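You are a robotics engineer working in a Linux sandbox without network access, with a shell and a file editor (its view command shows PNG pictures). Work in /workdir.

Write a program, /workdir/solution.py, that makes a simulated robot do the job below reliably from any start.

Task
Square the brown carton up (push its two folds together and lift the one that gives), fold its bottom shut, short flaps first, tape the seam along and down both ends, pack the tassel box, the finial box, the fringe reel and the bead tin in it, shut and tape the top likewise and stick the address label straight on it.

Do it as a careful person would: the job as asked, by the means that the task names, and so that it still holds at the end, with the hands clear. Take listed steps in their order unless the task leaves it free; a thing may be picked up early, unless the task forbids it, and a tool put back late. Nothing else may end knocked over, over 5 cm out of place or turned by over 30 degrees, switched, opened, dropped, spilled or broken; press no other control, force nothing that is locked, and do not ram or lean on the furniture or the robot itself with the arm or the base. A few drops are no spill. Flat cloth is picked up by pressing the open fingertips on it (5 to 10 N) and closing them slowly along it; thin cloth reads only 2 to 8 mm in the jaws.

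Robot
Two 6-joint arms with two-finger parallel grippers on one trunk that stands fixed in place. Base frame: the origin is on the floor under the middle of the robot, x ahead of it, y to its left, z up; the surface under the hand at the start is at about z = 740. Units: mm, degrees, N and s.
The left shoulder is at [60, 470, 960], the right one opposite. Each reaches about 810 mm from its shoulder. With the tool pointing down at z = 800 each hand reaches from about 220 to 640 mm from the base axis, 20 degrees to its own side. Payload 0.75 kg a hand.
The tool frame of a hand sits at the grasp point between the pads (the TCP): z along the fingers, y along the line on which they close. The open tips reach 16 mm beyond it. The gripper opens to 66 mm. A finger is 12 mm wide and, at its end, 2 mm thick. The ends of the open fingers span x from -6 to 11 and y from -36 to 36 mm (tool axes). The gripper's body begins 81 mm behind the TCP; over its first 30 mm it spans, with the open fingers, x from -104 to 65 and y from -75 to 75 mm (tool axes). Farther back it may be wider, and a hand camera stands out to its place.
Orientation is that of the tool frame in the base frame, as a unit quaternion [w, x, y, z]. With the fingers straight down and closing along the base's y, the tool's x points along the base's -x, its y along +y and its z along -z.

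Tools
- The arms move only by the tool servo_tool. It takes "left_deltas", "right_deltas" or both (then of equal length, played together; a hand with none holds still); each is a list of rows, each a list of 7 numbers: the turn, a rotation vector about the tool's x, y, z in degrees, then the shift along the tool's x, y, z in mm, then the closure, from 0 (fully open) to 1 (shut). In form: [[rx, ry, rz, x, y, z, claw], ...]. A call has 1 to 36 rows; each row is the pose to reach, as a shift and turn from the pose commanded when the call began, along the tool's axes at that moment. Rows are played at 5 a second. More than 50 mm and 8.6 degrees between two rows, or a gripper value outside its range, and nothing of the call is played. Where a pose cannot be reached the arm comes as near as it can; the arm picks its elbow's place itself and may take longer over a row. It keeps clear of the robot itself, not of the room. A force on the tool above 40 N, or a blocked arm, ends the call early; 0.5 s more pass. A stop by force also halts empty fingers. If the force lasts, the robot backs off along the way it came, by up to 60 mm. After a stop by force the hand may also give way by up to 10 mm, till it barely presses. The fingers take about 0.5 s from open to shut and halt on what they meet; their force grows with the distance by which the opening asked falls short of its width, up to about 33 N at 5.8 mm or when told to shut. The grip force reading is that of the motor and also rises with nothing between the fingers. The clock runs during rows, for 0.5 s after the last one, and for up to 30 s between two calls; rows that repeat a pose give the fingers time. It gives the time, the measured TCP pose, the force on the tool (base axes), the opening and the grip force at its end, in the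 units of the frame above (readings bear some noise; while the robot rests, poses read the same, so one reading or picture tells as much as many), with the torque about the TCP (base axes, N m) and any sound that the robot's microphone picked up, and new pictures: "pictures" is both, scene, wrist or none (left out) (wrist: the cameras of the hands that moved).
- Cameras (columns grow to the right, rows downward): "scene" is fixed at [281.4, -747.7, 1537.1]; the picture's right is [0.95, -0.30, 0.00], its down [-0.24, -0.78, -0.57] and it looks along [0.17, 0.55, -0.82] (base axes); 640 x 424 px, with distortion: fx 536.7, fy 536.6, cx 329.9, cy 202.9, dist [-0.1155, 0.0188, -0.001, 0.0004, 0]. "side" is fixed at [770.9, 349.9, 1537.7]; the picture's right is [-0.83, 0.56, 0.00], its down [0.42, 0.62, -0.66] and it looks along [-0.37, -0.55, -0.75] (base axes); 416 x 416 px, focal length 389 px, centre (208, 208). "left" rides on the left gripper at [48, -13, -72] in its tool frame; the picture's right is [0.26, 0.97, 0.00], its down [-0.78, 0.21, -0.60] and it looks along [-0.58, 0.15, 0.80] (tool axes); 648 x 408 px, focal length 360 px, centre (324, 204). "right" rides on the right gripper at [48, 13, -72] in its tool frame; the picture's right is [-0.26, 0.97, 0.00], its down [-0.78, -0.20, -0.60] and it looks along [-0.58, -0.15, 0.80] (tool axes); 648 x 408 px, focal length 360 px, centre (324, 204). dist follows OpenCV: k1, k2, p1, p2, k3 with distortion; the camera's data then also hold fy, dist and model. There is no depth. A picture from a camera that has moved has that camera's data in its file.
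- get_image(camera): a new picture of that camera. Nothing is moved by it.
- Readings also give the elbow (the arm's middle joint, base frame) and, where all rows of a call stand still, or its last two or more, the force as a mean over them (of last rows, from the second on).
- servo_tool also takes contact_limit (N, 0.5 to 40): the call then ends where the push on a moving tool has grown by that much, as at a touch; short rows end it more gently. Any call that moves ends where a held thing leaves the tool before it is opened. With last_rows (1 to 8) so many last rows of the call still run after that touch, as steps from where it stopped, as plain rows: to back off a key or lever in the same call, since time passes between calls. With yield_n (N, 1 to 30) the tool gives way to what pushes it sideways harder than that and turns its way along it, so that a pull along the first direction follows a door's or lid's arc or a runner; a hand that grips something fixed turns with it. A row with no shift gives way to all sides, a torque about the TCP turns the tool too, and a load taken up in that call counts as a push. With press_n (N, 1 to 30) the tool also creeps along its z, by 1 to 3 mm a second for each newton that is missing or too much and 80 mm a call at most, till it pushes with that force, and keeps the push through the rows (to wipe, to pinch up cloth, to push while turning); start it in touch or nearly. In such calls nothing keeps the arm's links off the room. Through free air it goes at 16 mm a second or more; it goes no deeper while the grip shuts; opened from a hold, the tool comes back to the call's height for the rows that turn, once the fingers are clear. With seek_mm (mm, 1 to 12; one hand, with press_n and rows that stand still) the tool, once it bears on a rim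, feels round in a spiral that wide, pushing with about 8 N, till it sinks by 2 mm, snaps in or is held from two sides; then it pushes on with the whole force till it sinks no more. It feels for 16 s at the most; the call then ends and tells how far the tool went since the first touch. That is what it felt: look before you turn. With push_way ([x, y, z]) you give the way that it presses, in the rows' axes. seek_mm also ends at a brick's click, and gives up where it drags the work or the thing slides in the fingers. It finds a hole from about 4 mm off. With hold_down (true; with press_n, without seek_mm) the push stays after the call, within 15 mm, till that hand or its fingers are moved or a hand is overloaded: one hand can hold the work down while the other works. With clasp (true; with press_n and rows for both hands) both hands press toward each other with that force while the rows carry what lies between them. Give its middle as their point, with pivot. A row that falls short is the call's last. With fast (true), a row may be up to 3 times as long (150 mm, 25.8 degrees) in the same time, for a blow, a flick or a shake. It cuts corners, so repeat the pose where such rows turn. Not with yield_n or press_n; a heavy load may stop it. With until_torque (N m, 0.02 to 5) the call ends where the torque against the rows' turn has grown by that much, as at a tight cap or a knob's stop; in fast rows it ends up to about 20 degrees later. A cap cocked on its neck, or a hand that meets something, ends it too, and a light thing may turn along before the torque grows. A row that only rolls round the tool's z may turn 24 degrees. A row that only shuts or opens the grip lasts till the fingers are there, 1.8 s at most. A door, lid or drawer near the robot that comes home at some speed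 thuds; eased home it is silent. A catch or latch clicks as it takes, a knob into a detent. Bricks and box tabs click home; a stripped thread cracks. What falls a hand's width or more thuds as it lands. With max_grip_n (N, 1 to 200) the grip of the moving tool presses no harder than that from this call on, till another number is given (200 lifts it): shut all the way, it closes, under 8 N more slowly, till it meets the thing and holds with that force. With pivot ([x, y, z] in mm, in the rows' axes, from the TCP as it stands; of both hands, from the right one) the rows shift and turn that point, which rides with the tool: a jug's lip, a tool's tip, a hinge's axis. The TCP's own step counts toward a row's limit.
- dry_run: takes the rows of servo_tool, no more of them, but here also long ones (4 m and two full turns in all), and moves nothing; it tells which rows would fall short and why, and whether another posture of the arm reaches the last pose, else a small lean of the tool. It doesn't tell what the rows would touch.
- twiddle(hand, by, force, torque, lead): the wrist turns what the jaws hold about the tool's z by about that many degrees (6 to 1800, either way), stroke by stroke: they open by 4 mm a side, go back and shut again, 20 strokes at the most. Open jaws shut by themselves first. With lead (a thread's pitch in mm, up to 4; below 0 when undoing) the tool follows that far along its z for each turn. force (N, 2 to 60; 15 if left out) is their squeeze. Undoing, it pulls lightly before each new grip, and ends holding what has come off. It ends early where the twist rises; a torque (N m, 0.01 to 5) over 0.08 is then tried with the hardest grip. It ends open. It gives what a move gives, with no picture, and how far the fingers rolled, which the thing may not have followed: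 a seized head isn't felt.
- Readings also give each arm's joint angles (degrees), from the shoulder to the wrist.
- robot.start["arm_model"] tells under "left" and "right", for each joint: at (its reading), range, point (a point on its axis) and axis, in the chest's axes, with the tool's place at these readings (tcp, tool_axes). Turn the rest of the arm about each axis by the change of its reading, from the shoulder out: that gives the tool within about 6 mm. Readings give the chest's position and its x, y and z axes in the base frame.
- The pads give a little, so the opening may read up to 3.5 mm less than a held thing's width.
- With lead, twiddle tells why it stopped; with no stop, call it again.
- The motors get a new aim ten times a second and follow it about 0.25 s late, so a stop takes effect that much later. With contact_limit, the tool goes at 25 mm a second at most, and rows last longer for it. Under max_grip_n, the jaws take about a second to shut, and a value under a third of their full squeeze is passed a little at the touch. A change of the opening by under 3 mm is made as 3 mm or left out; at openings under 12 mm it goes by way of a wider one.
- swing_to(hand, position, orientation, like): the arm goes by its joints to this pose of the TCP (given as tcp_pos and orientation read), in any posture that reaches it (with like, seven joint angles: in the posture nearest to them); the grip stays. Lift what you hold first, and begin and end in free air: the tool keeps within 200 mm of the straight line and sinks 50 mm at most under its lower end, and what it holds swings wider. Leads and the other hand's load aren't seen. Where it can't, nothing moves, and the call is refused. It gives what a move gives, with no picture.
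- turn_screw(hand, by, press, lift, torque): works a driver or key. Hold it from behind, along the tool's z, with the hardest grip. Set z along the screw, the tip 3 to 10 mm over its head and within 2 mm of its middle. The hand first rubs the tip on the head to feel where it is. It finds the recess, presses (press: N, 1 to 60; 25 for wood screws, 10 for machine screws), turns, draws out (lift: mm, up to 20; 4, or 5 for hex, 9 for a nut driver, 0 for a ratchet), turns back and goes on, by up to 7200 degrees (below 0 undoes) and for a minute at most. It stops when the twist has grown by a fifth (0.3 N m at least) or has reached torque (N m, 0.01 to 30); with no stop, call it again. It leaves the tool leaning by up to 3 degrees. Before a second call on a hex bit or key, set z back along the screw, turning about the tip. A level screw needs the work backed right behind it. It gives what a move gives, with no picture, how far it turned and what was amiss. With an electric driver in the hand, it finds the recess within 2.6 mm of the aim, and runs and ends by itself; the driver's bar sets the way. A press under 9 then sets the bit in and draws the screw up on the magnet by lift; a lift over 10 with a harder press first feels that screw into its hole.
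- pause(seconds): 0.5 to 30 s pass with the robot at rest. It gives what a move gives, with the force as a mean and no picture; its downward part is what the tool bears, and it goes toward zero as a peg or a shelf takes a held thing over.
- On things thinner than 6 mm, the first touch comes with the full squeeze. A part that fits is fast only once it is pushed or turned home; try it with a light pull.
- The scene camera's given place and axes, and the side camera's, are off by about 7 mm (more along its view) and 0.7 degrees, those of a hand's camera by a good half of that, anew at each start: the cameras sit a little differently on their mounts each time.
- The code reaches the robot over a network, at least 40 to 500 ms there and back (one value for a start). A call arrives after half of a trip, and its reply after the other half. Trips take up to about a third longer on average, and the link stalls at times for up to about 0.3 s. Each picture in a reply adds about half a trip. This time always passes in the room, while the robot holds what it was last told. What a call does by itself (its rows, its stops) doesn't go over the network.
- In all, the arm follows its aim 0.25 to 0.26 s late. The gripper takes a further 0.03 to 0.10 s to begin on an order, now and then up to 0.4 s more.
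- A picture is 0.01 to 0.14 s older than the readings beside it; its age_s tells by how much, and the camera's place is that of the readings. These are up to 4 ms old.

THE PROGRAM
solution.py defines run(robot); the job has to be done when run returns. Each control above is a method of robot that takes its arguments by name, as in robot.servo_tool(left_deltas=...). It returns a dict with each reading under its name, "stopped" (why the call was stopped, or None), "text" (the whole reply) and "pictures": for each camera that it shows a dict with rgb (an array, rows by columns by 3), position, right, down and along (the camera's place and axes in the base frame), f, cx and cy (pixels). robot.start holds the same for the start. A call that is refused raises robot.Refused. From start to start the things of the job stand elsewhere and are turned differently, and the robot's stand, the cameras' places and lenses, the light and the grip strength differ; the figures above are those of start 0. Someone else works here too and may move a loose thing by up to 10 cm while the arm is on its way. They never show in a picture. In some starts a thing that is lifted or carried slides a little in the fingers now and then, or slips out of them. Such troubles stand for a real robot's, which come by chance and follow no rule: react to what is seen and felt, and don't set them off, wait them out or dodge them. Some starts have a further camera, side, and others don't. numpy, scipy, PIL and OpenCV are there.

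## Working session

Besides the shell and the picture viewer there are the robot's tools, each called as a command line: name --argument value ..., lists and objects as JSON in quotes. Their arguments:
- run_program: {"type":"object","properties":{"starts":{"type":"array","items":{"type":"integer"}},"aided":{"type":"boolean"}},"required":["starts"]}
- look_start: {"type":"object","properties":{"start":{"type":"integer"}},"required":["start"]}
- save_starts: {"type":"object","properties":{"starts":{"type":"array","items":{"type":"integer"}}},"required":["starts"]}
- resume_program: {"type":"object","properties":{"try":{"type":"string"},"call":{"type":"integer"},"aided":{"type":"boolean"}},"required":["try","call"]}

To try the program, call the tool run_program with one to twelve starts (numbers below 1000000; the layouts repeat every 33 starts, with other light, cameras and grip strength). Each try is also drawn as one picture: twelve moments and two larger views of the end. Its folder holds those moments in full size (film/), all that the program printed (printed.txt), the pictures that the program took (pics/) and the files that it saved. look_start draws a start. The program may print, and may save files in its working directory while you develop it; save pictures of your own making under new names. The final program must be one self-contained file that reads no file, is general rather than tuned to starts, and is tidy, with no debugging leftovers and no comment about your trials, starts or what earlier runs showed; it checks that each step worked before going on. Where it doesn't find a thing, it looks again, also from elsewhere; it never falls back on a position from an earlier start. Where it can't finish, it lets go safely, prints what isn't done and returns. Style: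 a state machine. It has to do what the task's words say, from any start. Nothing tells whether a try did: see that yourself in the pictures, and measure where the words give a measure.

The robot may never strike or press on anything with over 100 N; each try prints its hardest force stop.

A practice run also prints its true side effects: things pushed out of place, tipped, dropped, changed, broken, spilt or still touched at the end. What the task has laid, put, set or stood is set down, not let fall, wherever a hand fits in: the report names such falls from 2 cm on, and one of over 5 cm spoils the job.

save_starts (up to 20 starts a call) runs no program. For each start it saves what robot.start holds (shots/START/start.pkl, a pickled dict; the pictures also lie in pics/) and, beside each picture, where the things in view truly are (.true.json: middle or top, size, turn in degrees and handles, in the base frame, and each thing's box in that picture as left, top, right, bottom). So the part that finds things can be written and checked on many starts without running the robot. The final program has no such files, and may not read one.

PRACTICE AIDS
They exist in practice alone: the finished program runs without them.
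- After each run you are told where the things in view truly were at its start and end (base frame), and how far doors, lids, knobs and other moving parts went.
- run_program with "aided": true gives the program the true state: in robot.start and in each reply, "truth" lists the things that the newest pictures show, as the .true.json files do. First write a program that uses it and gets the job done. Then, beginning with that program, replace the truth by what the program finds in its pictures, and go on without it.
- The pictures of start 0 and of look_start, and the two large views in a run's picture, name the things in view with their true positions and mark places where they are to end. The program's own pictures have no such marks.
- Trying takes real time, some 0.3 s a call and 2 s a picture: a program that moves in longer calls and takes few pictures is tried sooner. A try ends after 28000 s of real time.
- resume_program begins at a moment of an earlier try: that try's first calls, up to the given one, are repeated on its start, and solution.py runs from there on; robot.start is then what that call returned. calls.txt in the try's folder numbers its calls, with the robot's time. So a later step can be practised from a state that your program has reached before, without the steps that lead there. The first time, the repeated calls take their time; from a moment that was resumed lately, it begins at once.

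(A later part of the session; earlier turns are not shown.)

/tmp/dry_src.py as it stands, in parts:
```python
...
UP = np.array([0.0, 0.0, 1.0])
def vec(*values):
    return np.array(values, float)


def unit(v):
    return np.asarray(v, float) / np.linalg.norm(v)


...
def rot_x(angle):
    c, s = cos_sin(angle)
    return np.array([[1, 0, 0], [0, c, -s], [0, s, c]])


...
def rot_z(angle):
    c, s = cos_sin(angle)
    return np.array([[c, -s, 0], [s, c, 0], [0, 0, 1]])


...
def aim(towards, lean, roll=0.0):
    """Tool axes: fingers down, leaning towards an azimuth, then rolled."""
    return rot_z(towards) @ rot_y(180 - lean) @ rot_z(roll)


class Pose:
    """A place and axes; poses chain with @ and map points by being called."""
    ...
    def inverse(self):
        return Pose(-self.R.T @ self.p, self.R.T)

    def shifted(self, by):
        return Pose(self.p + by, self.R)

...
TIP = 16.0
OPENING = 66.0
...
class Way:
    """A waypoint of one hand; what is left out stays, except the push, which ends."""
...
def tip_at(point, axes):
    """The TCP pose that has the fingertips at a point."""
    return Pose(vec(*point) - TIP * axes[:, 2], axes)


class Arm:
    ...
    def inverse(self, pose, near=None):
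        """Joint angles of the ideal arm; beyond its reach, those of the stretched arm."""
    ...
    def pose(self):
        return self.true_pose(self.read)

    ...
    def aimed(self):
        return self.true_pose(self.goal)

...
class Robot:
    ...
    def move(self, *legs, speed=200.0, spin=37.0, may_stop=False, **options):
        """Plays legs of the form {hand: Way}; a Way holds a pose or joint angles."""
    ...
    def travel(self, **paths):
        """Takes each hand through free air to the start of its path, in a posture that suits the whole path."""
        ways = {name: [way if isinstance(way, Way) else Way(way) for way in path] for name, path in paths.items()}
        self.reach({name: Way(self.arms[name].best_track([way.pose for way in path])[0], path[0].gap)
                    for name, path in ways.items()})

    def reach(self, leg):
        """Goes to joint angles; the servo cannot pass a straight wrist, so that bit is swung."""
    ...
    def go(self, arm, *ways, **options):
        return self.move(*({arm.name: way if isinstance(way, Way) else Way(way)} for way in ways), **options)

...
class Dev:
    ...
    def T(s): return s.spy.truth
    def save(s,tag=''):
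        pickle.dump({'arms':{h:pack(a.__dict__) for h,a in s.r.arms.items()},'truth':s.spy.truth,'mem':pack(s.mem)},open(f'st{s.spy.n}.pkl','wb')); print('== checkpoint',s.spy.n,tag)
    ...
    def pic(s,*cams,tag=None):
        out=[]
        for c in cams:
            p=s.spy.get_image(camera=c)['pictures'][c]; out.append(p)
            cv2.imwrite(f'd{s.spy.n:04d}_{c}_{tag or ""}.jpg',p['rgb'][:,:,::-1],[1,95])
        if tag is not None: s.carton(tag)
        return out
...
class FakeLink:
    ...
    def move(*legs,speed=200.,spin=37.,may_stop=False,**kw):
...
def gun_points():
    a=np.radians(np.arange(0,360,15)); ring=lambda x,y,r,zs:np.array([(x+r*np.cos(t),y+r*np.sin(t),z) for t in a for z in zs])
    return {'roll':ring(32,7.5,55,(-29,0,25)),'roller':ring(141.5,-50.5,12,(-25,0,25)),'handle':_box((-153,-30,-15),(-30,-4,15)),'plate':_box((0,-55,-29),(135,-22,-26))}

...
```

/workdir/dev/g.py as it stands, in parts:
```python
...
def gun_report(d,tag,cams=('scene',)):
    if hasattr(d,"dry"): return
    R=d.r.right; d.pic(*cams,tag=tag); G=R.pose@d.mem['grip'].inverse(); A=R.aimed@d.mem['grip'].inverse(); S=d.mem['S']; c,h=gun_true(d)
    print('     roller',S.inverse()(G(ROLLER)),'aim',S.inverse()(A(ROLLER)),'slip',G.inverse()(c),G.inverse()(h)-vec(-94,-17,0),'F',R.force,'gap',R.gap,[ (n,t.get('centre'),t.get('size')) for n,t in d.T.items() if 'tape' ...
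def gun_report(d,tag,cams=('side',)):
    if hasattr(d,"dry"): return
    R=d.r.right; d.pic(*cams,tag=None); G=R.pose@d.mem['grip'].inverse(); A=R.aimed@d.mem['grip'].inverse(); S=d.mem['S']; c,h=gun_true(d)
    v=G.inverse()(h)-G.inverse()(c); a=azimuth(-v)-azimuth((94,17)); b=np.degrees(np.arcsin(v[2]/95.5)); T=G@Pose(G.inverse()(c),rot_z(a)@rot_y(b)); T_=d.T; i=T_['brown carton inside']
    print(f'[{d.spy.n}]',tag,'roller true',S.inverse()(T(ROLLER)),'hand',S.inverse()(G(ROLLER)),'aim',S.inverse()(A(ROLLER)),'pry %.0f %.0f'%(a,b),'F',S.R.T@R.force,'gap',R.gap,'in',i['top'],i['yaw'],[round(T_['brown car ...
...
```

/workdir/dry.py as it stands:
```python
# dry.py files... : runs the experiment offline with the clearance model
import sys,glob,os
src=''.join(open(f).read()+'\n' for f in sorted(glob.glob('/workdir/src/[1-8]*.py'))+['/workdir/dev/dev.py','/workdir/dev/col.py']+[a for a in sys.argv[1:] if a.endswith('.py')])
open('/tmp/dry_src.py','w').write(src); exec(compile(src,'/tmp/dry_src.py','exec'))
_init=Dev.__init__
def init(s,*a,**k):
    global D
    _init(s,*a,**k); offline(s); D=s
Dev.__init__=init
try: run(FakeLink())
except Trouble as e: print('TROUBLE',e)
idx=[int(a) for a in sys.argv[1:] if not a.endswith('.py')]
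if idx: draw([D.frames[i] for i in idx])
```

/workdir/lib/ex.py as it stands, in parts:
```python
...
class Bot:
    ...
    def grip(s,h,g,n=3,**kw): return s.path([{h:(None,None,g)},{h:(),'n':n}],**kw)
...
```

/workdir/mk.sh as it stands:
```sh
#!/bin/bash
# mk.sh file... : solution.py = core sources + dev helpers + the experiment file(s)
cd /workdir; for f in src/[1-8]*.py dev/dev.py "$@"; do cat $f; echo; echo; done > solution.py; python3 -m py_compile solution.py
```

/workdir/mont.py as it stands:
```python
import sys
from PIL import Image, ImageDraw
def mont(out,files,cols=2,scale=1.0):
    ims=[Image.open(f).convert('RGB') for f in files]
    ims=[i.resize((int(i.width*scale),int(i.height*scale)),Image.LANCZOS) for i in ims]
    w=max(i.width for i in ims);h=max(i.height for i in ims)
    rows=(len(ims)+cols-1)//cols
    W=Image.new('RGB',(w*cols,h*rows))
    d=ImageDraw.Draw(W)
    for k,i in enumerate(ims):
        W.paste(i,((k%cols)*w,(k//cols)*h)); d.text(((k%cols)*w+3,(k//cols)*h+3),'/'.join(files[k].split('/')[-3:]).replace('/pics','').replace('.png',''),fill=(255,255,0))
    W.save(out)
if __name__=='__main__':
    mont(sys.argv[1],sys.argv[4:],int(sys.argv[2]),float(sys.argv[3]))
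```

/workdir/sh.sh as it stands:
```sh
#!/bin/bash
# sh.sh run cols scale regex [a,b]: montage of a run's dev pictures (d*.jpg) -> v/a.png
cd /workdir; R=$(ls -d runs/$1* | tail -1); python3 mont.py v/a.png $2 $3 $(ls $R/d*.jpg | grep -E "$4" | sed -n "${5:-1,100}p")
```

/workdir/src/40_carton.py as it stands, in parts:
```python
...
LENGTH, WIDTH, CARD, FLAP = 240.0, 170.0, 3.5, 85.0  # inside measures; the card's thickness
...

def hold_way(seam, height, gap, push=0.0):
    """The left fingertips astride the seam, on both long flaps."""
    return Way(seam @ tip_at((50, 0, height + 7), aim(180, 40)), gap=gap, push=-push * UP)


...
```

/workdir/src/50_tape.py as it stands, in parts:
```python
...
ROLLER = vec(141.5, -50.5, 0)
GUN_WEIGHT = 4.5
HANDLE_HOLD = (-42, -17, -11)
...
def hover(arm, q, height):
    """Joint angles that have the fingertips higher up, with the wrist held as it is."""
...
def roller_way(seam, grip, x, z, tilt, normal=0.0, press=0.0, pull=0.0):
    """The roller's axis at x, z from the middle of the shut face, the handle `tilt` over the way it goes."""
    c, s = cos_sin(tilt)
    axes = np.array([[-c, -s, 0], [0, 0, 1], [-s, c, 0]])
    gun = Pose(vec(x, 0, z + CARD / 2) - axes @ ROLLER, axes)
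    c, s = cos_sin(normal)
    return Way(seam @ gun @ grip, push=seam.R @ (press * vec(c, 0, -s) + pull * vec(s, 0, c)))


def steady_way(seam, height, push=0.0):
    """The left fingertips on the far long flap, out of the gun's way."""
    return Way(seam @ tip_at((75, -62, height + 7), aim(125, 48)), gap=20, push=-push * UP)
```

View /workdir/v/a.png

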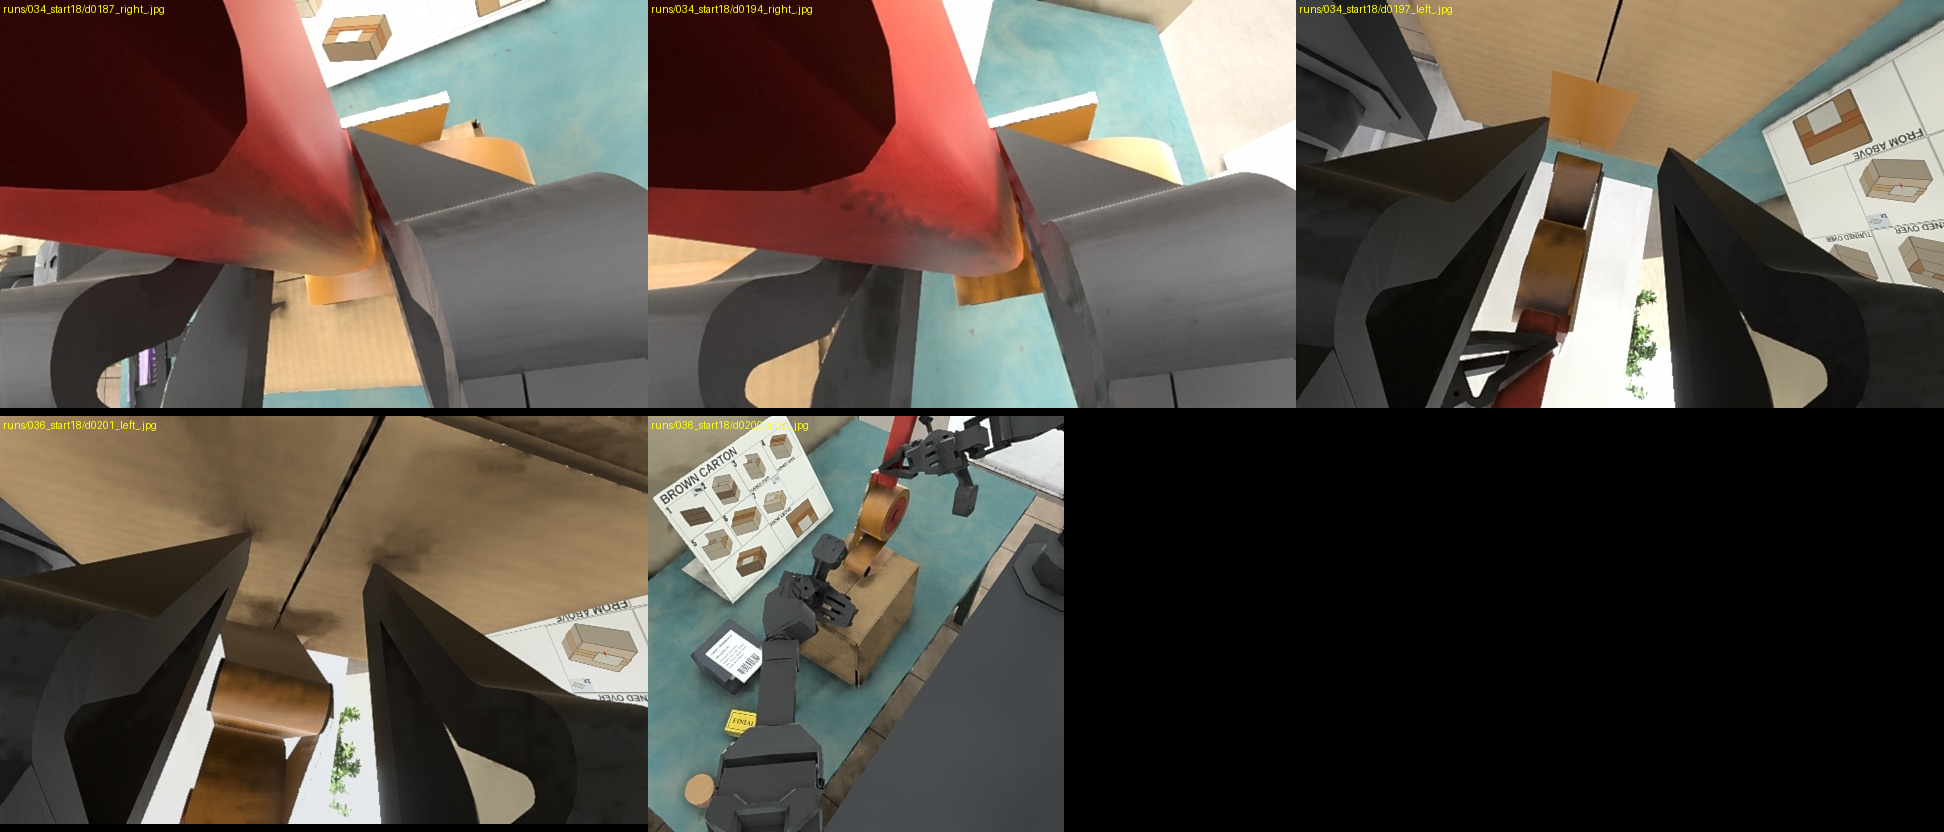

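```bash
cd /workdir; cat >> src/50_tape.py <<'E'


def return_gun(robot, q):
    arm = robot.right
    robot.reach({"right": Way(hover(arm, q, 250))})
    robot.go(arm, *(hover(arm, q, height) for height in (120, 60, 25)), speed=120)
    robot.go(arm, hover(arm, q, 0), speed=30)
    arm.load, arm.point = (0.0, np.zeros(3)), vec(0, 0, TIP)
    robot.move({"right": Way(gap=OPENING), "rows": 4})
    robot.go(arm, *(hover(arm, q, height) for height in (25, 60, 120, 200)), speed=120)
E
cat >> dev/g.py <<'E'
def look_at(arm,target,towards,lean,dist):
    "tool pose whose camera looks at target from dist, view direction aim(towards,lean)"
    s=arm.side; along=unit((-.58,-.15*s,.8)); right=unit((-.26*s,.97,0)); cam=Pose((48,13*s,-72),np.column_stack([right,np.cross(along,right),along]))
    A=aim(towards,lean); view=Pose(vec(*target)-dist*A[:,2],A@rot_z(90)@rot_x(-18))
    return view@cam.inverse()
E
cat > dev/e3.py <<'E'
def run(robot):
    d=Dev(robot,state=(40,200)); r=d.r; L,R=r.left,r.right; S=d.mem['S']; grip=d.mem['grip']
    if hasattr(d,'dry'): R.carry={k:grip.inverse()(v) for k,v in gun_points().items()}
    w=lambda *a:roller_way(S,grip,*a)
    def say(tag): print(f'[{d.spy.n}]',tag,S.inverse()((R.pose@grip.inverse())(ROLLER)),S.R.T@R.force)
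    r.go(R,w(140,-50,35),w(140,-10,24),speed=30); say('back')
    r.go(R,w(135.5,-10,24,180,6),speed=20); say('touch')
    r.go(R,w(135.5,-60,24,180,6),speed=30); gun_report(d,'down')
    for x,z in ((150,-60),(165,-35),(170,-5),(170,25),(170,60),(160,100)):
        r.go(R,w(x,z,45 if z>-40 else 30),speed=60); say(f'{x},{z}')
    r.go(R,w(0,160,80)); gun_report(d,'away',('side',))
    return_gun(r,d.mem['q']); R.carry={}
    r.go(L,L.aimed.shifted(vec(0,30,100))); d.pic('side','scene',tag='free'); print(d.T['red tape gun'])
    p=look_at(R,S((-124,0,-30)),131-60,50,330); r.travel(right=[p]); d.pic('right'); d.save()
E
python3 dry.py dev/g.py dev/e3.py -1 | cut -c1-200; ./mk.sh dev/g.py dev/e3.py
```

```text
~201 rows 8 room {'r': 21, 'r5': 77} r.plate/lw:1@0 r.roller/lw:2@0 r.roller/lb:6@7 r.plate/lb:9@4
[201] back [140.    0.   -8.3] [ 1.8 -1.1 -0.2]
~202 rows 2 room {'r': 21, 'r5': 85} r.roller/lw:0@1 r.roller/lb:2@1 r.roller/fb:8@1 r.roller/bb:8@1
[202] touch [135.5   0.   -8.2] [ 1.8 -1.1 -0.2]
~203 rows 9 room {'r': 19, 'r5': 84} r.roller/lw:0@0 r.roller/lb:4@0 r.plate/lw:6@3 r.plate/lb:8@3 r.roller/fb:10@0 r.roller/bb:10@0
~204 rows 2 room {'r': 20, 'r5': 82} r.roller/lw:7@0 r.plate/lw:12@0
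[204] 150,-60 [150.    0.  -58.2] [ 1.8 -1.1 -0.2]
~205 rows 6 room {'r': 24, 'r5': 76} 
[205] 165,-35 [165.    0.  -33.2] [ 1.8 -1.1 -0.2]
~206 rows 3 room {'r': 33, 'r5': 77} 
[206] 170,-5 [170.    0.   -3.2] [ 1.8 -1.1 -0.2]
~207 rows 3 room {'r': 32, 'r5': 80} 
[207] 170,25 [170.    0.   26.8] [ 1.8 -1.1 -0.2]
~208 rows 3 room {'r': 23, 'r5': 83} 
[208] 170,60 [170.    0.   61.8] [ 1.8 -1.1 -0.2]
~209 rows 4 room {'r': 4, 'r5': 87} 
[209] 160,100 [160.    0.  101.8] [ 1.8 -1.1 -0.2]
~210 rows 8 room {'r': 27, 'r5': 64} 
~211 rows 34 room {'r': 25, 'r5': 22} 
~212 rows 11 room {'r': 25, 'r5': 22} 
~213 rows 5 room {'r': 33, 'r5': 22} r.roll/table:0@4 r.plate/table:0@4 r.roller/table:4@4
~214 rows 4 room {'r': 35, 'r5': 22} r.roll/table:0@0 r.plate/table:0@0 r.roller/table:4@0
~215 rows 11 room {'r': 25, 'r5': 22} 
~216 rows 3 room {'l': 40, 'l5': 62} 
{'name': 'red tape gun', 'centre': [254.0, 47.0, 993.0], 'size': [307.0, 125.0, 58.0], 'yaw': -50.0, 'tilt': 90, 'foot_top_z': [850.0, 1136.0], 'handles': [[199.0, 111.0, 1036.0]]}
~217 rows 34 room {'r': 26, 'r5': 23} 
```

View /workdir/v/a.png

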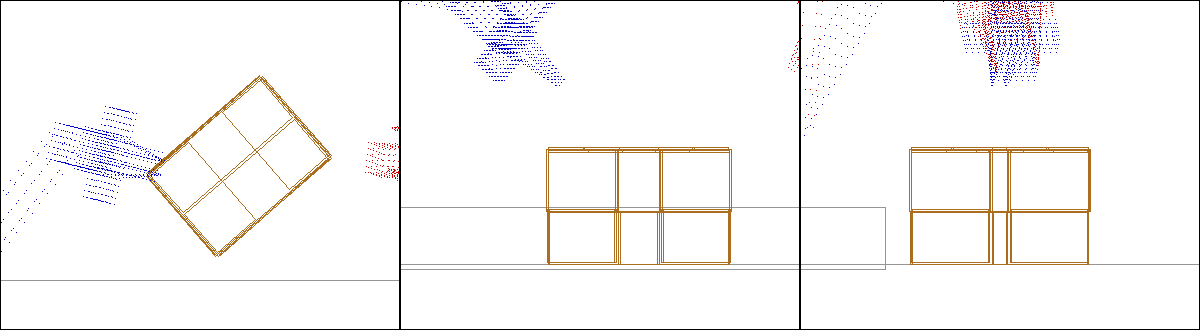

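```bash
cd /workdir; sed -i 's/131-60,50,330/131-45,55,300/' dev/e3.py; python3 dry.py dev/g.py dev/e3.py | tail -1; ./mk.sh dev/g.py dev/e3.py
```

```text
~217 rows 35 room {'r': 26, 'r5': 23} 
```

resume_program --try "040_start18" --call 200 --aided true

```text
start 18: the program ran to its end; ended at 470 s after 22 calls; force stops 0; side effects: none; picture: runs/042_start18/film.png
truly, at the start (base frame, mm): brown carton middle [435.0, -115.0, 742.0], turned -90.0 degrees; tassel box middle [305.0, 103.0, 755.0], turned 164.0 degrees; brown carton inside top [390.0, -115.0, 828.0], turned -90.0 degrees; finial box middle [437.0, 223.0, 757.0], turned -154.0 degrees; fringe reel middle [431.0, 52.0, 759.0], turned 13.0 degrees; bead tin middle [343.0, 252.0, 757.0], turned -142.0 degrees; address label middle [540.0, 130.0, 815.0], turned -90.0 degrees; brown carton front bottom flap middle [341.0, -115.0, 742.0], turned to 0.0 degrees (shut 90.0, open 0.0); brown carton left wall middle [435.0, -80.0, 749.0], turned to 2.0 degrees (shut 90.0, open 0.0); brown carton left bottom flap middle [345.0, -80.0, 749.0], turned to 0.0 degrees (shut 90.0, open 0.0); brown carton back wall middle [435.0, -285.0, 752.0], turned to 178.0 degrees (shut 90.0, open 0.0); brown carton back bottom flap middle [341.0, -285.0, 752.0], turned to 0.0 degrees (shut 90.0, open 0.0); brown carton left top flap middle [525.0, -80.0, 749.0], turned to 0.0 degrees (shut 90.0, open 0.0); brown carton front top flap middle [529.0, -115.0, 742.0], turned to 0.0 degrees (shut 90.0, open 0.0); brown carton back top flap middle [529.0, -285.0, 752.0], turned to 0.0 degrees (shut 90.0, open 0.0); label feeder middle [566.0, 130.0, 777.0], turned -90.0 degrees
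truly, at the end (base frame, mm): brown carton middle [334.0, -170.0, 876.0], turned -49.0 degrees; tassel box middle [300.0, 361.0, 755.0], turned -180.0 degrees; brown carton inside top [399.0, -113.0, 921.0], turned -49.0 degrees; finial box middle [437.0, 223.0, 757.0], turned -154.0 degrees; fringe reel middle [416.0, 369.0, 759.0], turned 60.0 degrees; bead tin middle [343.0, 252.0, 757.0], turned -142.0 degrees; address label middle [540.0, 130.0, 815.0], turned -90.0 degrees; brown carton left bottom flap middle [348.0, -57.0, 923.0], turned to 90.0 degrees (shut 90.0, open 0.0); brown carton back bottom flap middle [435.0, -88.0, 927.0], turned to 90.3 degrees (shut 90.0, open 0.0); brown carton left wall middle [320.0, -23.0, 876.0], turned to 88.2 degrees (shut 90.0, open 0.0); brown carton back wall middle [467.0, -59.0, 876.0], turned to 91.8 degrees (shut 90.0, open 0.0); brown carton front bottom flap middle [366.0, -142.0, 927.0], turned to 90.2 degrees (shut 90.0, open 0.0); brown carton right bottom flap middle [454.0, -173.0, 923.0], turned to 90.0 degrees (shut 90.0, open 0.0); brown carton right wall middle [481.0, -206.0, 876.0], turned to 88.2 degrees (shut 90.0, open 0.0); brown carton left top flap middle [320.0, -23.0, 787.0], turned to -0.0 degrees (shut 90.0, open 0.0); brown carton back top flap middle [466.0, -60.0, 783.0], turned to 2.0 degrees (shut 90.0, open 0.0)
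truly, parts that move: brown carton front bottom flap turns from 90 (shut) to 0 (open) degrees: 0 at the start, 0 to 90.3 on the way, 90.2 at the end; brown carton left wall turns from 90 (shut) to 0 (open) degrees: 2 at the start, 2 to 88.2 on the way, 88.2 at the end; brown carton left bottom flap turns from 90 (shut) to 0 (open) degrees: 0 at the start, 0 to 90 on the way, 90 at the end; brown carton back wall turns from 90 (shut) to 0 (open) degrees: 178 at the start, 91.8 to 178 on the way, 91.8 at the end; brown carton back bottom flap turns from 90 (shut) to 0 (open) degrees: 0 at the start, 0 to 90.3 on the way, 90.3 at the end; brown carton left top flap turns from 90 (shut) to 0 (open) degrees: 0 at the start, 0 to 0 on the way, -0 at the end; brown carton front top flap turns from 90 (shut) to 0 (open) degrees: 0 at the start, 0 to 0 on the way, 0 at the end; brown carton back top flap turns from 90 (shut) to 0 (open) degrees: 0 at the start, 0 to 2.8 on the way, 2 at the end
[201] back [140.    0.2  -7.9] [-18.   10.7  -4.6]
   ! 202 servo_tool ['heard: rip']
[202] touch [132.2   1.8 -10.8] [14.1 -8.8 -7.4]
[204] down roller true [132.7   8.6 -55. ] hand [131.9   1.7 -51.7] aim [135.5  -0.  -58.3] pry -1 -1 F [ 4.7 -0.9  0. ] gap 21.8 in [400.0, -112.0, 921.0] -49.0 [90, 90] []
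[205] 150,-60 [144.6  -0.7 -61.3] [ 0.9 -1.1 -8.9]
[206] 165,-35 [164.6  -1.4 -36. ] [ 17.3 -12.8  -2.3]
[207] 170,-5 [167.2  -1.8  -6.2] [-12.1   7.7  -9.7]
[208] 170,25 [168.   -0.5  27.9] [-16.7  12.2  -9.2]
[209] 170,60 [168.4  -1.   64. ] [-18.6  13.9 -11.9]
   ! 210 servo_tool ['heard: snap']
[210] 160,100 [160.6  -1.1 102.2] [-8.2  7.3 -7.6]
[212] away roller true [  2.    5.5 157.1] hand [ -4.8  -2.  157.6] aim [  0.    0.  161.8] pry -1 -0 F [  0.9  -0.  -10.2] gap 21.8 in [400.0, -112.0, 921.0] -49.0 [90, 90] []
[220] free F [334.0, -170.0, 876.0] -49.0 90 in [399.0, -113.0, 921.0] -49.0 bb=90 bt=2 bw=92 fb=90 lb=90 lt=-0 lw=88
{'name': 'red tape gun', 'centre': [458.0, -532.0, 769.0], 'size': [307.0, 125.0, 58.0], 'yaw': 4.0, 'tilt': 0, 'foot_top_z': [740.0, 798.0], 'handles': [[366.0, -556.0, 769.0]]}
== checkpoint 222
```

```bash
cd /workdir; ./sh.sh 042 3 1.2 .
```

```text
(no output)
```

View /workdir/v/a.png

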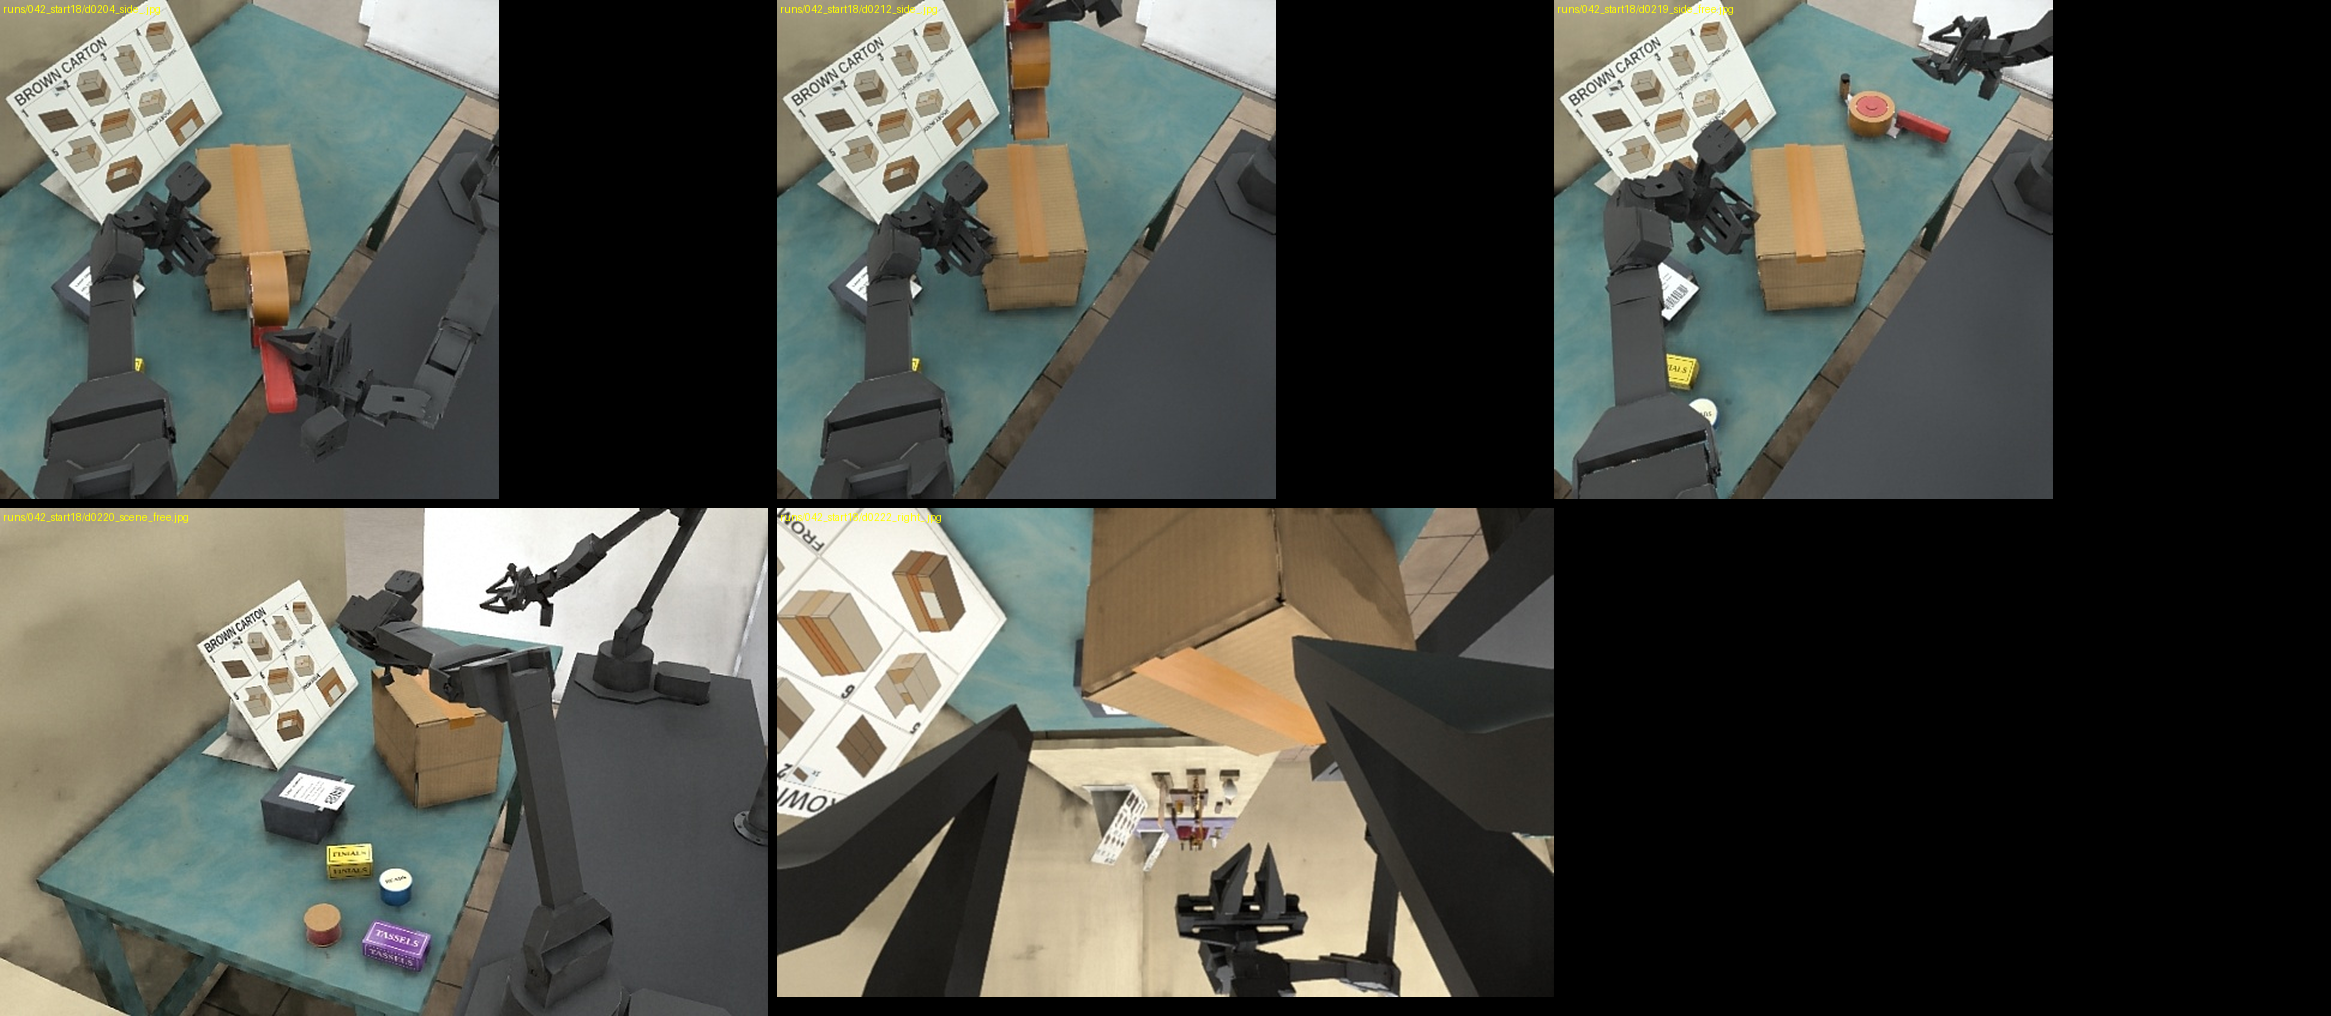

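```bash
cd /workdir
cat > dev/e3.py <<'E'
def run(robot):
    d=Dev(robot,state=(40,200)); r=d.r; L,R=r.left,r.right; S=d.mem['S']=Pose((401,-114,927),rot_z(131)); grip=d.mem['grip']
    if hasattr(d,'dry'): R.carry={k:grip.inverse()(v) for k,v in gun_points().items()}
    w=lambda *a:roller_way(S,grip,*a)
    def say(tag): print(f'[{d.spy.n}]',tag,S.inverse()((R.pose@grip.inverse())(ROLLER)),S.R.T@R.force)
    r.move({'left':Way(push=-20*UP),'right':w(142,-50,35)})
    for phi,f in ((24,10),(14,6),(6,6)):
        r.go(R,w(142,-22,phi),speed=40); r.heard.clear()
        r.go(R,w(135.5,-22,phi,180,f),speed=20); say(f'touch {phi} {f}')
        r.go(R,w(135.5,-58,phi,180,f),speed=30); say('down')
        if r.heard: break
    r.go(R,w(150,-55,30),w(165,-20,45),w(165,40,50),w(100,110,70),w(-60,110,95),speed=100); gun_report(d,'away',('side',))
    r.go(R,w(-170,60,95),w(-150,-55,95))
    for phi,f in ((95,8),(115,6),(135,6)):
        r.go(R,w(-143,-55,phi),speed=40); r.heard.clear()
        r.go(R,w(-135.5,-55,phi,0,f),speed=20); say(f'touch {phi} {f}')
        r.go(R,w(-135.5,-20,phi,0,f),speed=30); say('up')
        if r.heard: break
    r.go(R,w(-134,-5,min(phi,115),0,4),w(-128,6,min(phi,110),35,3),w(-124,15,95,60,2,2),w(-116,13,95,90,3),w(-90,12,95,90,3),speed=15); say('over')
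    r.go(R,w(-90,160,90)); gun_report(d,'away',('side',))
    return_gun(r,d.mem['q']); R.carry={}
    p=look_at(R,S((-124,0,-30)),131-45,55,300); r.travel(right=[p]); d.pic('right'); d.save()
E
python3 dry.py dev/g.py dev/e3.py | grep '^~' | cut -c1-150; ./mk.sh dev/g.py dev/e3.py
```

```text
~201 rows 1 room {'l': 36, 'l5': 59, 'r': 29, 'r5': 79} l.tip/bb:1@0 r.roller/lw:4@0 r.plate/lw:5@0
~202 rows 3 room {'r': 20, 'r5': 81} r.roller/lw:3@0 r.plate/lw:6@0 r.plate/lb:9@1 r.roller/lb:11@2
~203 rows 2 room {'r': 21, 'r5': 84} r.roller/lw:-2@1 r.roller/lb:6@1 r.plate/lw:7@1 r.plate/lb:9@1
~204 rows 6 room {'r': 20, 'r5': 83} r.roller/lw:-2@0 r.plate/lw:4@5 r.plate/lb:5@1 r.plate/bb:10@0 r.roller/lb:11@0
~205 rows 3 room {'r': 11, 'r5': 85} r.roller/lw:-1@0 r.plate/lw:7@0 r.roller/lb:11@2
~206 rows 2 room {'r': 12, 'r5': 88} r.roller/lw:-1@1 r.roller/lb:6@1 r.plate/lw:11@1
~207 rows 6 room {'r': 10, 'r5': 87} r.roller/lw:-1@5 r.plate/lw:9@5 r.plate/lb:10@1 r.roller/lb:11@0
~208 rows 3 room {'r': 4, 'r5': 89} r.roller/lw:-1@0 r.roller/lb:11@2 r.plate/lw:12@0
~209 rows 2 room {'r': 5, 'r5': 90} r.roller/lw:-2@1 r.roller/lb:6@1
~210 rows 6 room {'r': 2, 'r5': 90} r.roller/lw:-2@0 r.roller/lb:11@0
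~211 rows 33 room {'r': 8, 'r5': 50} r.roller/lw:-2@0 r.plate/lw:10@0
~212 rows 7 room {'r': 68, 'r5': 32} 
~213 rows 1 room {'r': 69, 'r5': 31} r.roller/rw:10@0
~214 rows 2 room {'r': 69, 'r5': 30} r.roller/rw:3@1 r.plate/rw:11@1
~215 rows 6 room {'r': 69, 'r5': 31} r.roller/rw:3@5 r.roller/rb:9@5 r.plate/rw:11@5
~216 rows 12 room {'r': 57, 'r5': 36} r.roller/rw:3@0 r.plate/rw:11@0 r.roller/rb:12@0
~217 rows 2 room {'r': 57, 'r5': 48} r.roller/rw:3@1
~218 rows 6 room {'r': 58, 'r5': 49} r.roller/rw:3@5 r.roller/rb:9@5
~219 rows 13 room {'r': 42, 'r5': 52} r.roller/rw:3@1 r.roller/rb:11@0
~220 rows 2 room {'r': 42, 'r5': 63} r.roller/rw:3@1
~221 rows 6 room {'r': 43, 'r5': 64} r.roller/rw:3@5 r.roller/rb:9@5
~223 rows 69 room {'r': 46, 'r5': 36} r.roller/rw:-1@31 r.roller/fb:0@64 r.roller/bb:0@64 r.roller/rb:1@34 r.plate/rw:12@23
~224 rows 4 room {'r': 51, 'r5': 42} 
~225 rows 30 room {'r': 25, 'r5': 22} 
~226 rows 11 room {'r': 25, 'r5': 22} 
~227 rows 5 room {'r': 33, 'r5': 22} r.roll/table:0@4 r.plate/table:0@4 r.roller/table:4@4
~228 rows 4 room {'r': 35, 'r5': 22} r.roll/table:0@0 r.plate/table:0@0 r.roller/table:4@0
~229 rows 11 room {'r': 25, 'r5': 22} 
~230 rows 35 room {'r': 26, 'r5': 24} 
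```

resume_program --try "040_start18" --call 200 --aided true

```text
start 18: the program ran to its end; ended at 477 s after 20 calls; force stops 0; side effects: order back bottom is still touched; picture: runs/043_start18/film.png
truly, at the start (base frame, mm): brown carton middle [435.0, -115.0, 742.0], turned -90.0 degrees; tassel box middle [305.0, 103.0, 755.0], turned 164.0 degrees; brown carton inside top [390.0, -115.0, 828.0], turned -90.0 degrees; finial box middle [437.0, 223.0, 757.0], turned -154.0 degrees; fringe reel middle [431.0, 52.0, 759.0], turned 13.0 degrees; bead tin middle [343.0, 252.0, 757.0], turned -142.0 degrees; address label middle [540.0, 130.0, 815.0], turned -90.0 degrees; brown carton front bottom flap middle [341.0, -115.0, 742.0], turned to 0.0 degrees (shut 90.0, open 0.0); brown carton left wall middle [435.0, -80.0, 749.0], turned to 2.0 degrees (shut 90.0, open 0.0); brown carton left bottom flap middle [345.0, -80.0, 749.0], turned to 0.0 degrees (shut 90.0, open 0.0); brown carton back wall middle [435.0, -285.0, 752.0], turned to 178.0 degrees (shut 90.0, open 0.0); brown carton back bottom flap middle [341.0, -285.0, 752.0], turned to 0.0 degrees (shut 90.0, open 0.0); brown carton left top flap middle [525.0, -80.0, 749.0], turned to 0.0 degrees (shut 90.0, open 0.0); brown carton front top flap middle [529.0, -115.0, 742.0], turned to 0.0 degrees (shut 90.0, open 0.0); brown carton back top flap middle [529.0, -285.0, 752.0], turned to 0.0 degrees (shut 90.0, open 0.0); label feeder middle [566.0, 130.0, 777.0], turned -90.0 degrees
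truly, at the end (base frame, mm): brown carton middle [313.0, -162.0, 876.0], turned -55.0 degrees; tassel box middle [300.0, 361.0, 755.0], turned -180.0 degrees; brown carton inside top [384.0, -113.0, 921.0], turned -55.0 degrees; finial box middle [437.0, 223.0, 757.0], turned -154.0 degrees; fringe reel middle [416.0, 369.0, 759.0], turned 60.0 degrees; bead tin middle [343.0, 252.0, 757.0], turned -142.0 degrees; address label middle [540.0, 130.0, 815.0], turned -90.0 degrees; brown carton left bottom flap middle [340.0, -51.0, 923.0], turned to 90.0 degrees (shut 90.0, open 0.0); brown carton back bottom flap middle [423.0, -92.0, 927.0], turned to 90.3 degrees (shut 90.0, open 0.0); brown carton left wall middle [316.0, -15.0, 876.0], turned to 88.2 degrees (shut 90.0, open 0.0); brown carton back wall middle [458.0, -68.0, 876.0], turned to 91.8 degrees (shut 90.0, open 0.0); brown carton front bottom flap middle [348.0, -138.0, 927.0], turned to 90.2 degrees (shut 90.0, open 0.0); brown carton left top flap middle [316.0, -15.0, 786.0], turned to -0.0 degrees (shut 90.0, open 0.0); brown carton right bottom flap middle [431.0, -179.0, 923.0], turned to 90.0 degrees (shut 90.0, open 0.0); brown carton back top flap middle [456.0, -69.0, 783.0], turned to 2.9 degrees (shut 90.0, open 0.0); brown carton right wall middle [455.0, -215.0, 876.0], turned to 88.2 degrees (shut 90.0, open 0.0)
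truly, parts that move: brown carton front bottom flap turns from 90 (shut) to 0 (open) degrees: 0 at the start, 0 to 90.3 on the way, 90.2 at the end; brown carton left wall turns from 90 (shut) to 0 (open) degrees: 2 at the start, 2 to 88.2 on the way, 88.2 at the end; brown carton left bottom flap turns from 90 (shut) to 0 (open) degrees: 0 at the start, 0 to 90 on the way, 90 at the end; brown carton back wall turns from 90 (shut) to 0 (open) degrees: 178 at the start, 91.8 to 178 on the way, 91.8 at the end; brown carton back bottom flap turns from 90 (shut) to 0 (open) degrees: 0 at the start, 0 to 90.3 on the way, 90.3 at the end; brown carton left top flap turns from 90 (shut) to 0 (open) degrees: 0 at the start, 0 to 0 on the way, -0 at the end; brown carton front top flap turns from 90 (shut) to 0 (open) degrees: 0 at the start, 0 to 1.3 on the way, 1.2 at the end; brown carton back top flap turns from 90 (shut) to 0 (open) degrees: 0 at the start, 0 to 2.9 on the way, 2.9 at the end
   ! 203 servo_tool ['heard: snap, rip']
[203] touch 24 10 [132.6   2.9 -20. ] [ 24.3 -12.9  -5.5]
   ! 204 servo_tool ['heard: rip']
[204] down [131.2   3.6 -47.9] [6.7 0.8 0.9]
   ! 205 servo_tool ['heard: snap']
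[206] away roller true [-54.    7.1 109.5] hand [-62.    0.  109.9] aim [-60.   -0.  111.8] pry -2 -0 F [  3.4   9.5 -13.7] gap 21.8 in [400.0, -113.0, 921.0] -49.0 [90, 90] []
[209] touch 95 8 [-130.4    2.4  -55.1] [-9.6 -9.2 -4.5]
   ! 210 servo_tool ['heard: rip']
[210] up [-126.9    3.6  -23.7] [ -5.1  -0.5 -10.7]
[211] over [-120.7    2.2   10.9] [-10.7  -9.4   1.7]
   ! 212 servo_tool ['heard: snap']
[213] away roller true [-93.2   3.4 155.7] hand [-90.1  -1.4 159. ] aim [-90.    0.  161.8] pry 1 0 F [  0.5  11.5 -15.7] gap 21.8 in [384.0, -113.0, 921.0] -55.0 [90, 90] []
== checkpoint 220
```

```bash
cd /workdir; ./sh.sh 043 3 1.2 .
```

```text
(no output)
```

View /workdir/v/a.png

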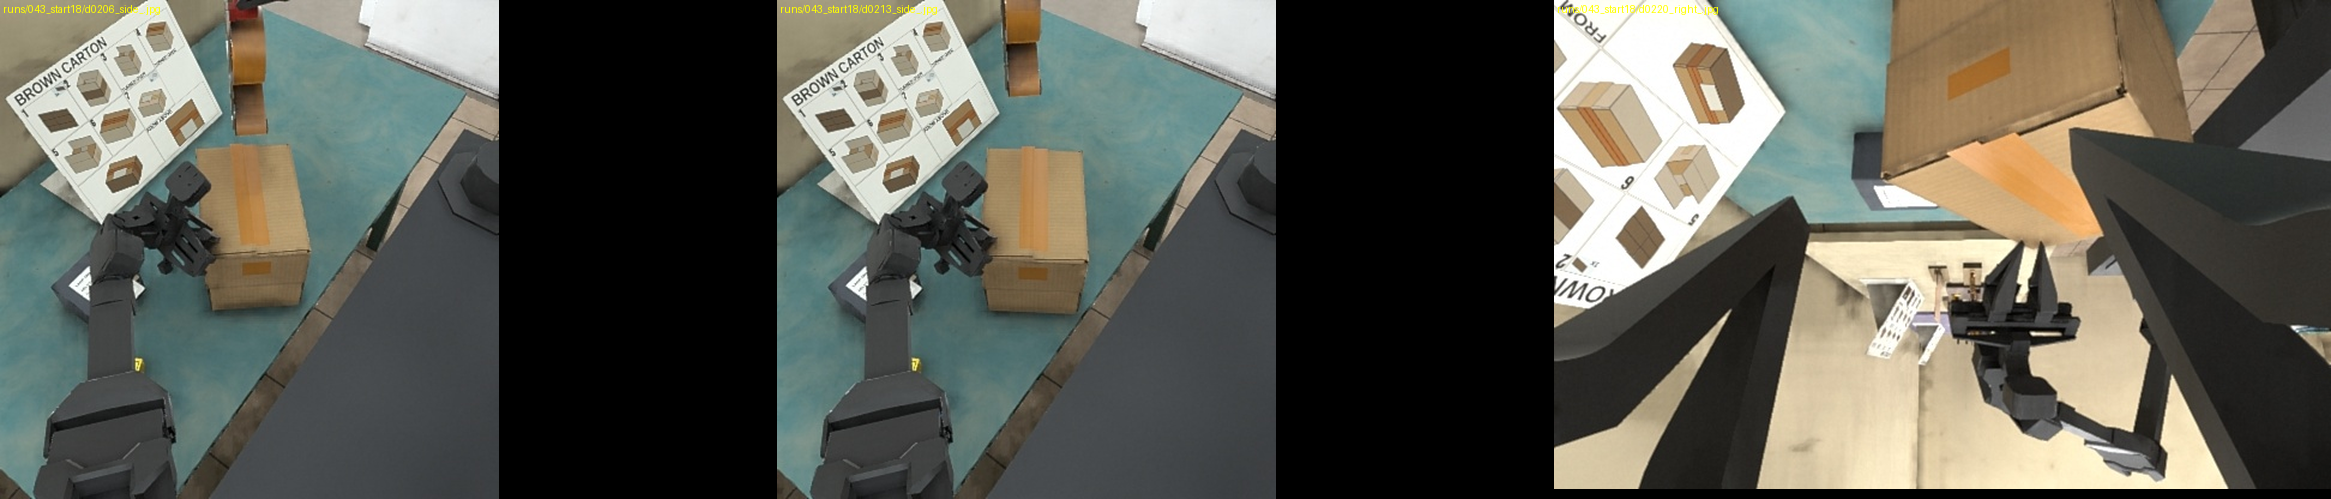

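```bash
cd /workdir
python3 - <<'E'
p='/workdir/src/40_carton.py'; s=open(p).read()
s=s.replace('''def hold_way(seam, height, gap, push=0.0):
    """The left fingertips astride the seam, on both long flaps."""
    return Way(seam @ tip_at((50, 0, height + 7), aim(180, 40)), gap=gap, push=-push * UP)''','''def hold_way(seam, height, gap, push=0.0, brace=0.0):
    """The left fingertips astride the seam, on both long flaps."""
    return Way(seam @ tip_at((50, 0, height + 7), aim(180, 40)), gap=gap, push=seam.R @ vec(-brace, 0, -push))''')
open(p,'w').write(s)
p='/workdir/src/50_tape.py'; s=open(p).read()
s=s.replace('''def return_gun(''','''def tape_seam(robot, seam, grip, say=lambda t: None):
    """One strip: up the right end, along the seam and down the left end, where lifting the gun cuts it."""
    def roller(*spec):
        return roller_way(seam, grip, *spec)

    left, right = robot.left, robot.right
    wall, leg, top = LENGTH / 2 + CARD + ROLLER_RADIUS, -62, ROLLER_RADIUS
    robot.travel(right=[roller(-175, 90, 95), roller(-wall, leg, 95), roller(0, top, 70), roller(wall, leg, 30)])
    robot.go(right, roller(-165, 0, 95), roller(-152, leg, 95))
    robot.heard.clear()
    robot.move({"right": roller(-wall, leg, 95)},
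               {"right": roller(-wall, leg, 95, 0, 10), "left": hold_way(seam, 0, 34, 22, 6), "rows": 4},
               {"right": roller(-wall, -6, 95, 0, 10)},
               {"right": roller(-129, 6, 95, 35, 4), "left": hold_way(seam, 0, 34, 22), "rows": 4},
               {"right": roller(-125, 15, 95, 60, 2, 1), "rows": 3},
               {"right": roller(-116, 13, 95, 90, 3), "rows": 3},
               {"right": roller(-114, top, 95, 90, 6), "rows": 3}, speed=30); say('edge')
    robot.go(right, roller(-10, top, 85, 90, 6), speed=40); say('mid')
    robot.go(left, hold_way(seam, 30, 34), steady_way(seam, 30), steady_way(seam, 0), speed=100)
    robot.move({"left": steady_way(seam, 0, 22), "rows": 3}, {"right": roller(112, top, 32, 90, 6)}, speed=40); say('far')
    robot.move({"right": roller(122, top, 30, 100, 5), "rows": 2}, {"right": roller(129, 6, 30, 135, 6), "rows": 3},
               {"right": roller(wall, -6, 30, 175, 10), "rows": 4}, {"rows": 2},
               {"right": roller(wall, leg - 5, 30, 180, 10)}, {"rows": 2}, speed=30); say('down')
    unbroken = "rip" in robot.heard and "snap" not in robot.heard
    robot.move({"right": roller(150, leg, 32), "left": steady_way(seam, 0, 10), "rows": 3},
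               {"right": roller(168, -20, 45)}, {"right": roller(165, 45, 55)}, {"right": roller(90, 110, 70)},
               {"right": roller(-20, 140, 85), "left": steady_way(seam, 80)}, speed=120)
    return unbroken


def return_gun(''').replace("GUN_WEIGHT = 4.5","ROLLER_RADIUS = 12.0\nGUN_WEIGHT = 4.5")
s=s.replace("gun = Pose(vec(x, 0, z + CARD / 2)","gun = Pose(vec(x, -3, z + CARD / 2)")
open(p,'w').write(s)
E
cat > dev/e3.py <<'E'
def run(robot):
    d=Dev(robot,state=(40,185)); r=d.r; L,R=r.left,r.right; S=d.mem['S']=Pose((401,-114,927),rot_z(131)); grip=d.mem['grip']
    if hasattr(d,'dry'): R.carry={k:grip.inverse()(v) for k,v in gun_points().items()}
    print(tape_seam(r,S,grip,lambda t:gun_report(d,t)))
    gun_report(d,'away',('side',))
    return_gun(r,d.mem['q']); R.carry={}
    p=look_at(R,S((-124,0,-30)),131-45,55,300); r.travel(right=[p]); d.pic('right'); d.save()
E
python3 dry.py dev/g.py dev/e3.py | grep '^~' | cut -c1-190; ./mk.sh dev/g.py dev/e3.py
```

```text
~186 rows 4 room {'r': 61, 'r5': 39} 
~187 rows 5 room {'r': 67, 'r5': 31} 
~188 rows 30 room {'l': 39, 'l5': 34, 'r': 67, 'r5': 29} r.roller/rw:0@18 r.roller/fb:0@28 r.roller/bb:0@28 l.tip/fb:1@0 l.tip/bb:1@0 r.roller/rb:2@18 r.plate/rw:11@15
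~189 rows 18 room {'r': 73, 'r5': 31} r.roller/fb:-1@4 r.roller/bb:-1@4 r.roller/rb:3@4 r.roller/rw:5@0
~190 rows 12 room {'l': 36, 'l5': 34} l.tip/bb:1@11
~192 rows 40 room {'l': 36, 'l5': 59, 'r': 34, 'r5': 33} r.roller/fb:-2@3 r.roller/bb:-2@3 r.plate/bb:-2@15 r.roller/lb:-2@17 r.plate/lb:0@19 l.tip/bb:1@39 r.roller/lw:6@39 l.d405/r.roll:18@
~193 rows 25 room {'r': 24, 'r5': 80} r.roller/lw:-2@6 r.roller/lb:-2@7 r.roller/fb:0@6 r.roller/bb:0@6 r.plate/lw:1@24 r.plate/lb:2@16 r.plate/bb:7@15
~194 rows 25 room {'l': 36, 'l5': 59, 'r': 23, 'r5': 57} l.tip/bb:1@17 r.roller/lw:2@0 r.plate/lw:5@0 l.d405/r.plate:19@17 l.d405/r.roll:20@14
~195 rows 31 room {'r': 25, 'r5': 22} 
~196 rows 11 room {'r': 25, 'r5': 22} 
~197 rows 5 room {'r': 33, 'r5': 22} r.roll/table:0@4 r.plate/table:0@4 r.roller/table:4@4
~198 rows 4 room {'r': 35, 'r5': 22} r.roll/table:0@0 r.plate/table:0@0 r.roller/table:4@0
~199 rows 11 room {'r': 25, 'r5': 22} 
~200 rows 35 room {'r': 26, 'r5': 24} 
```

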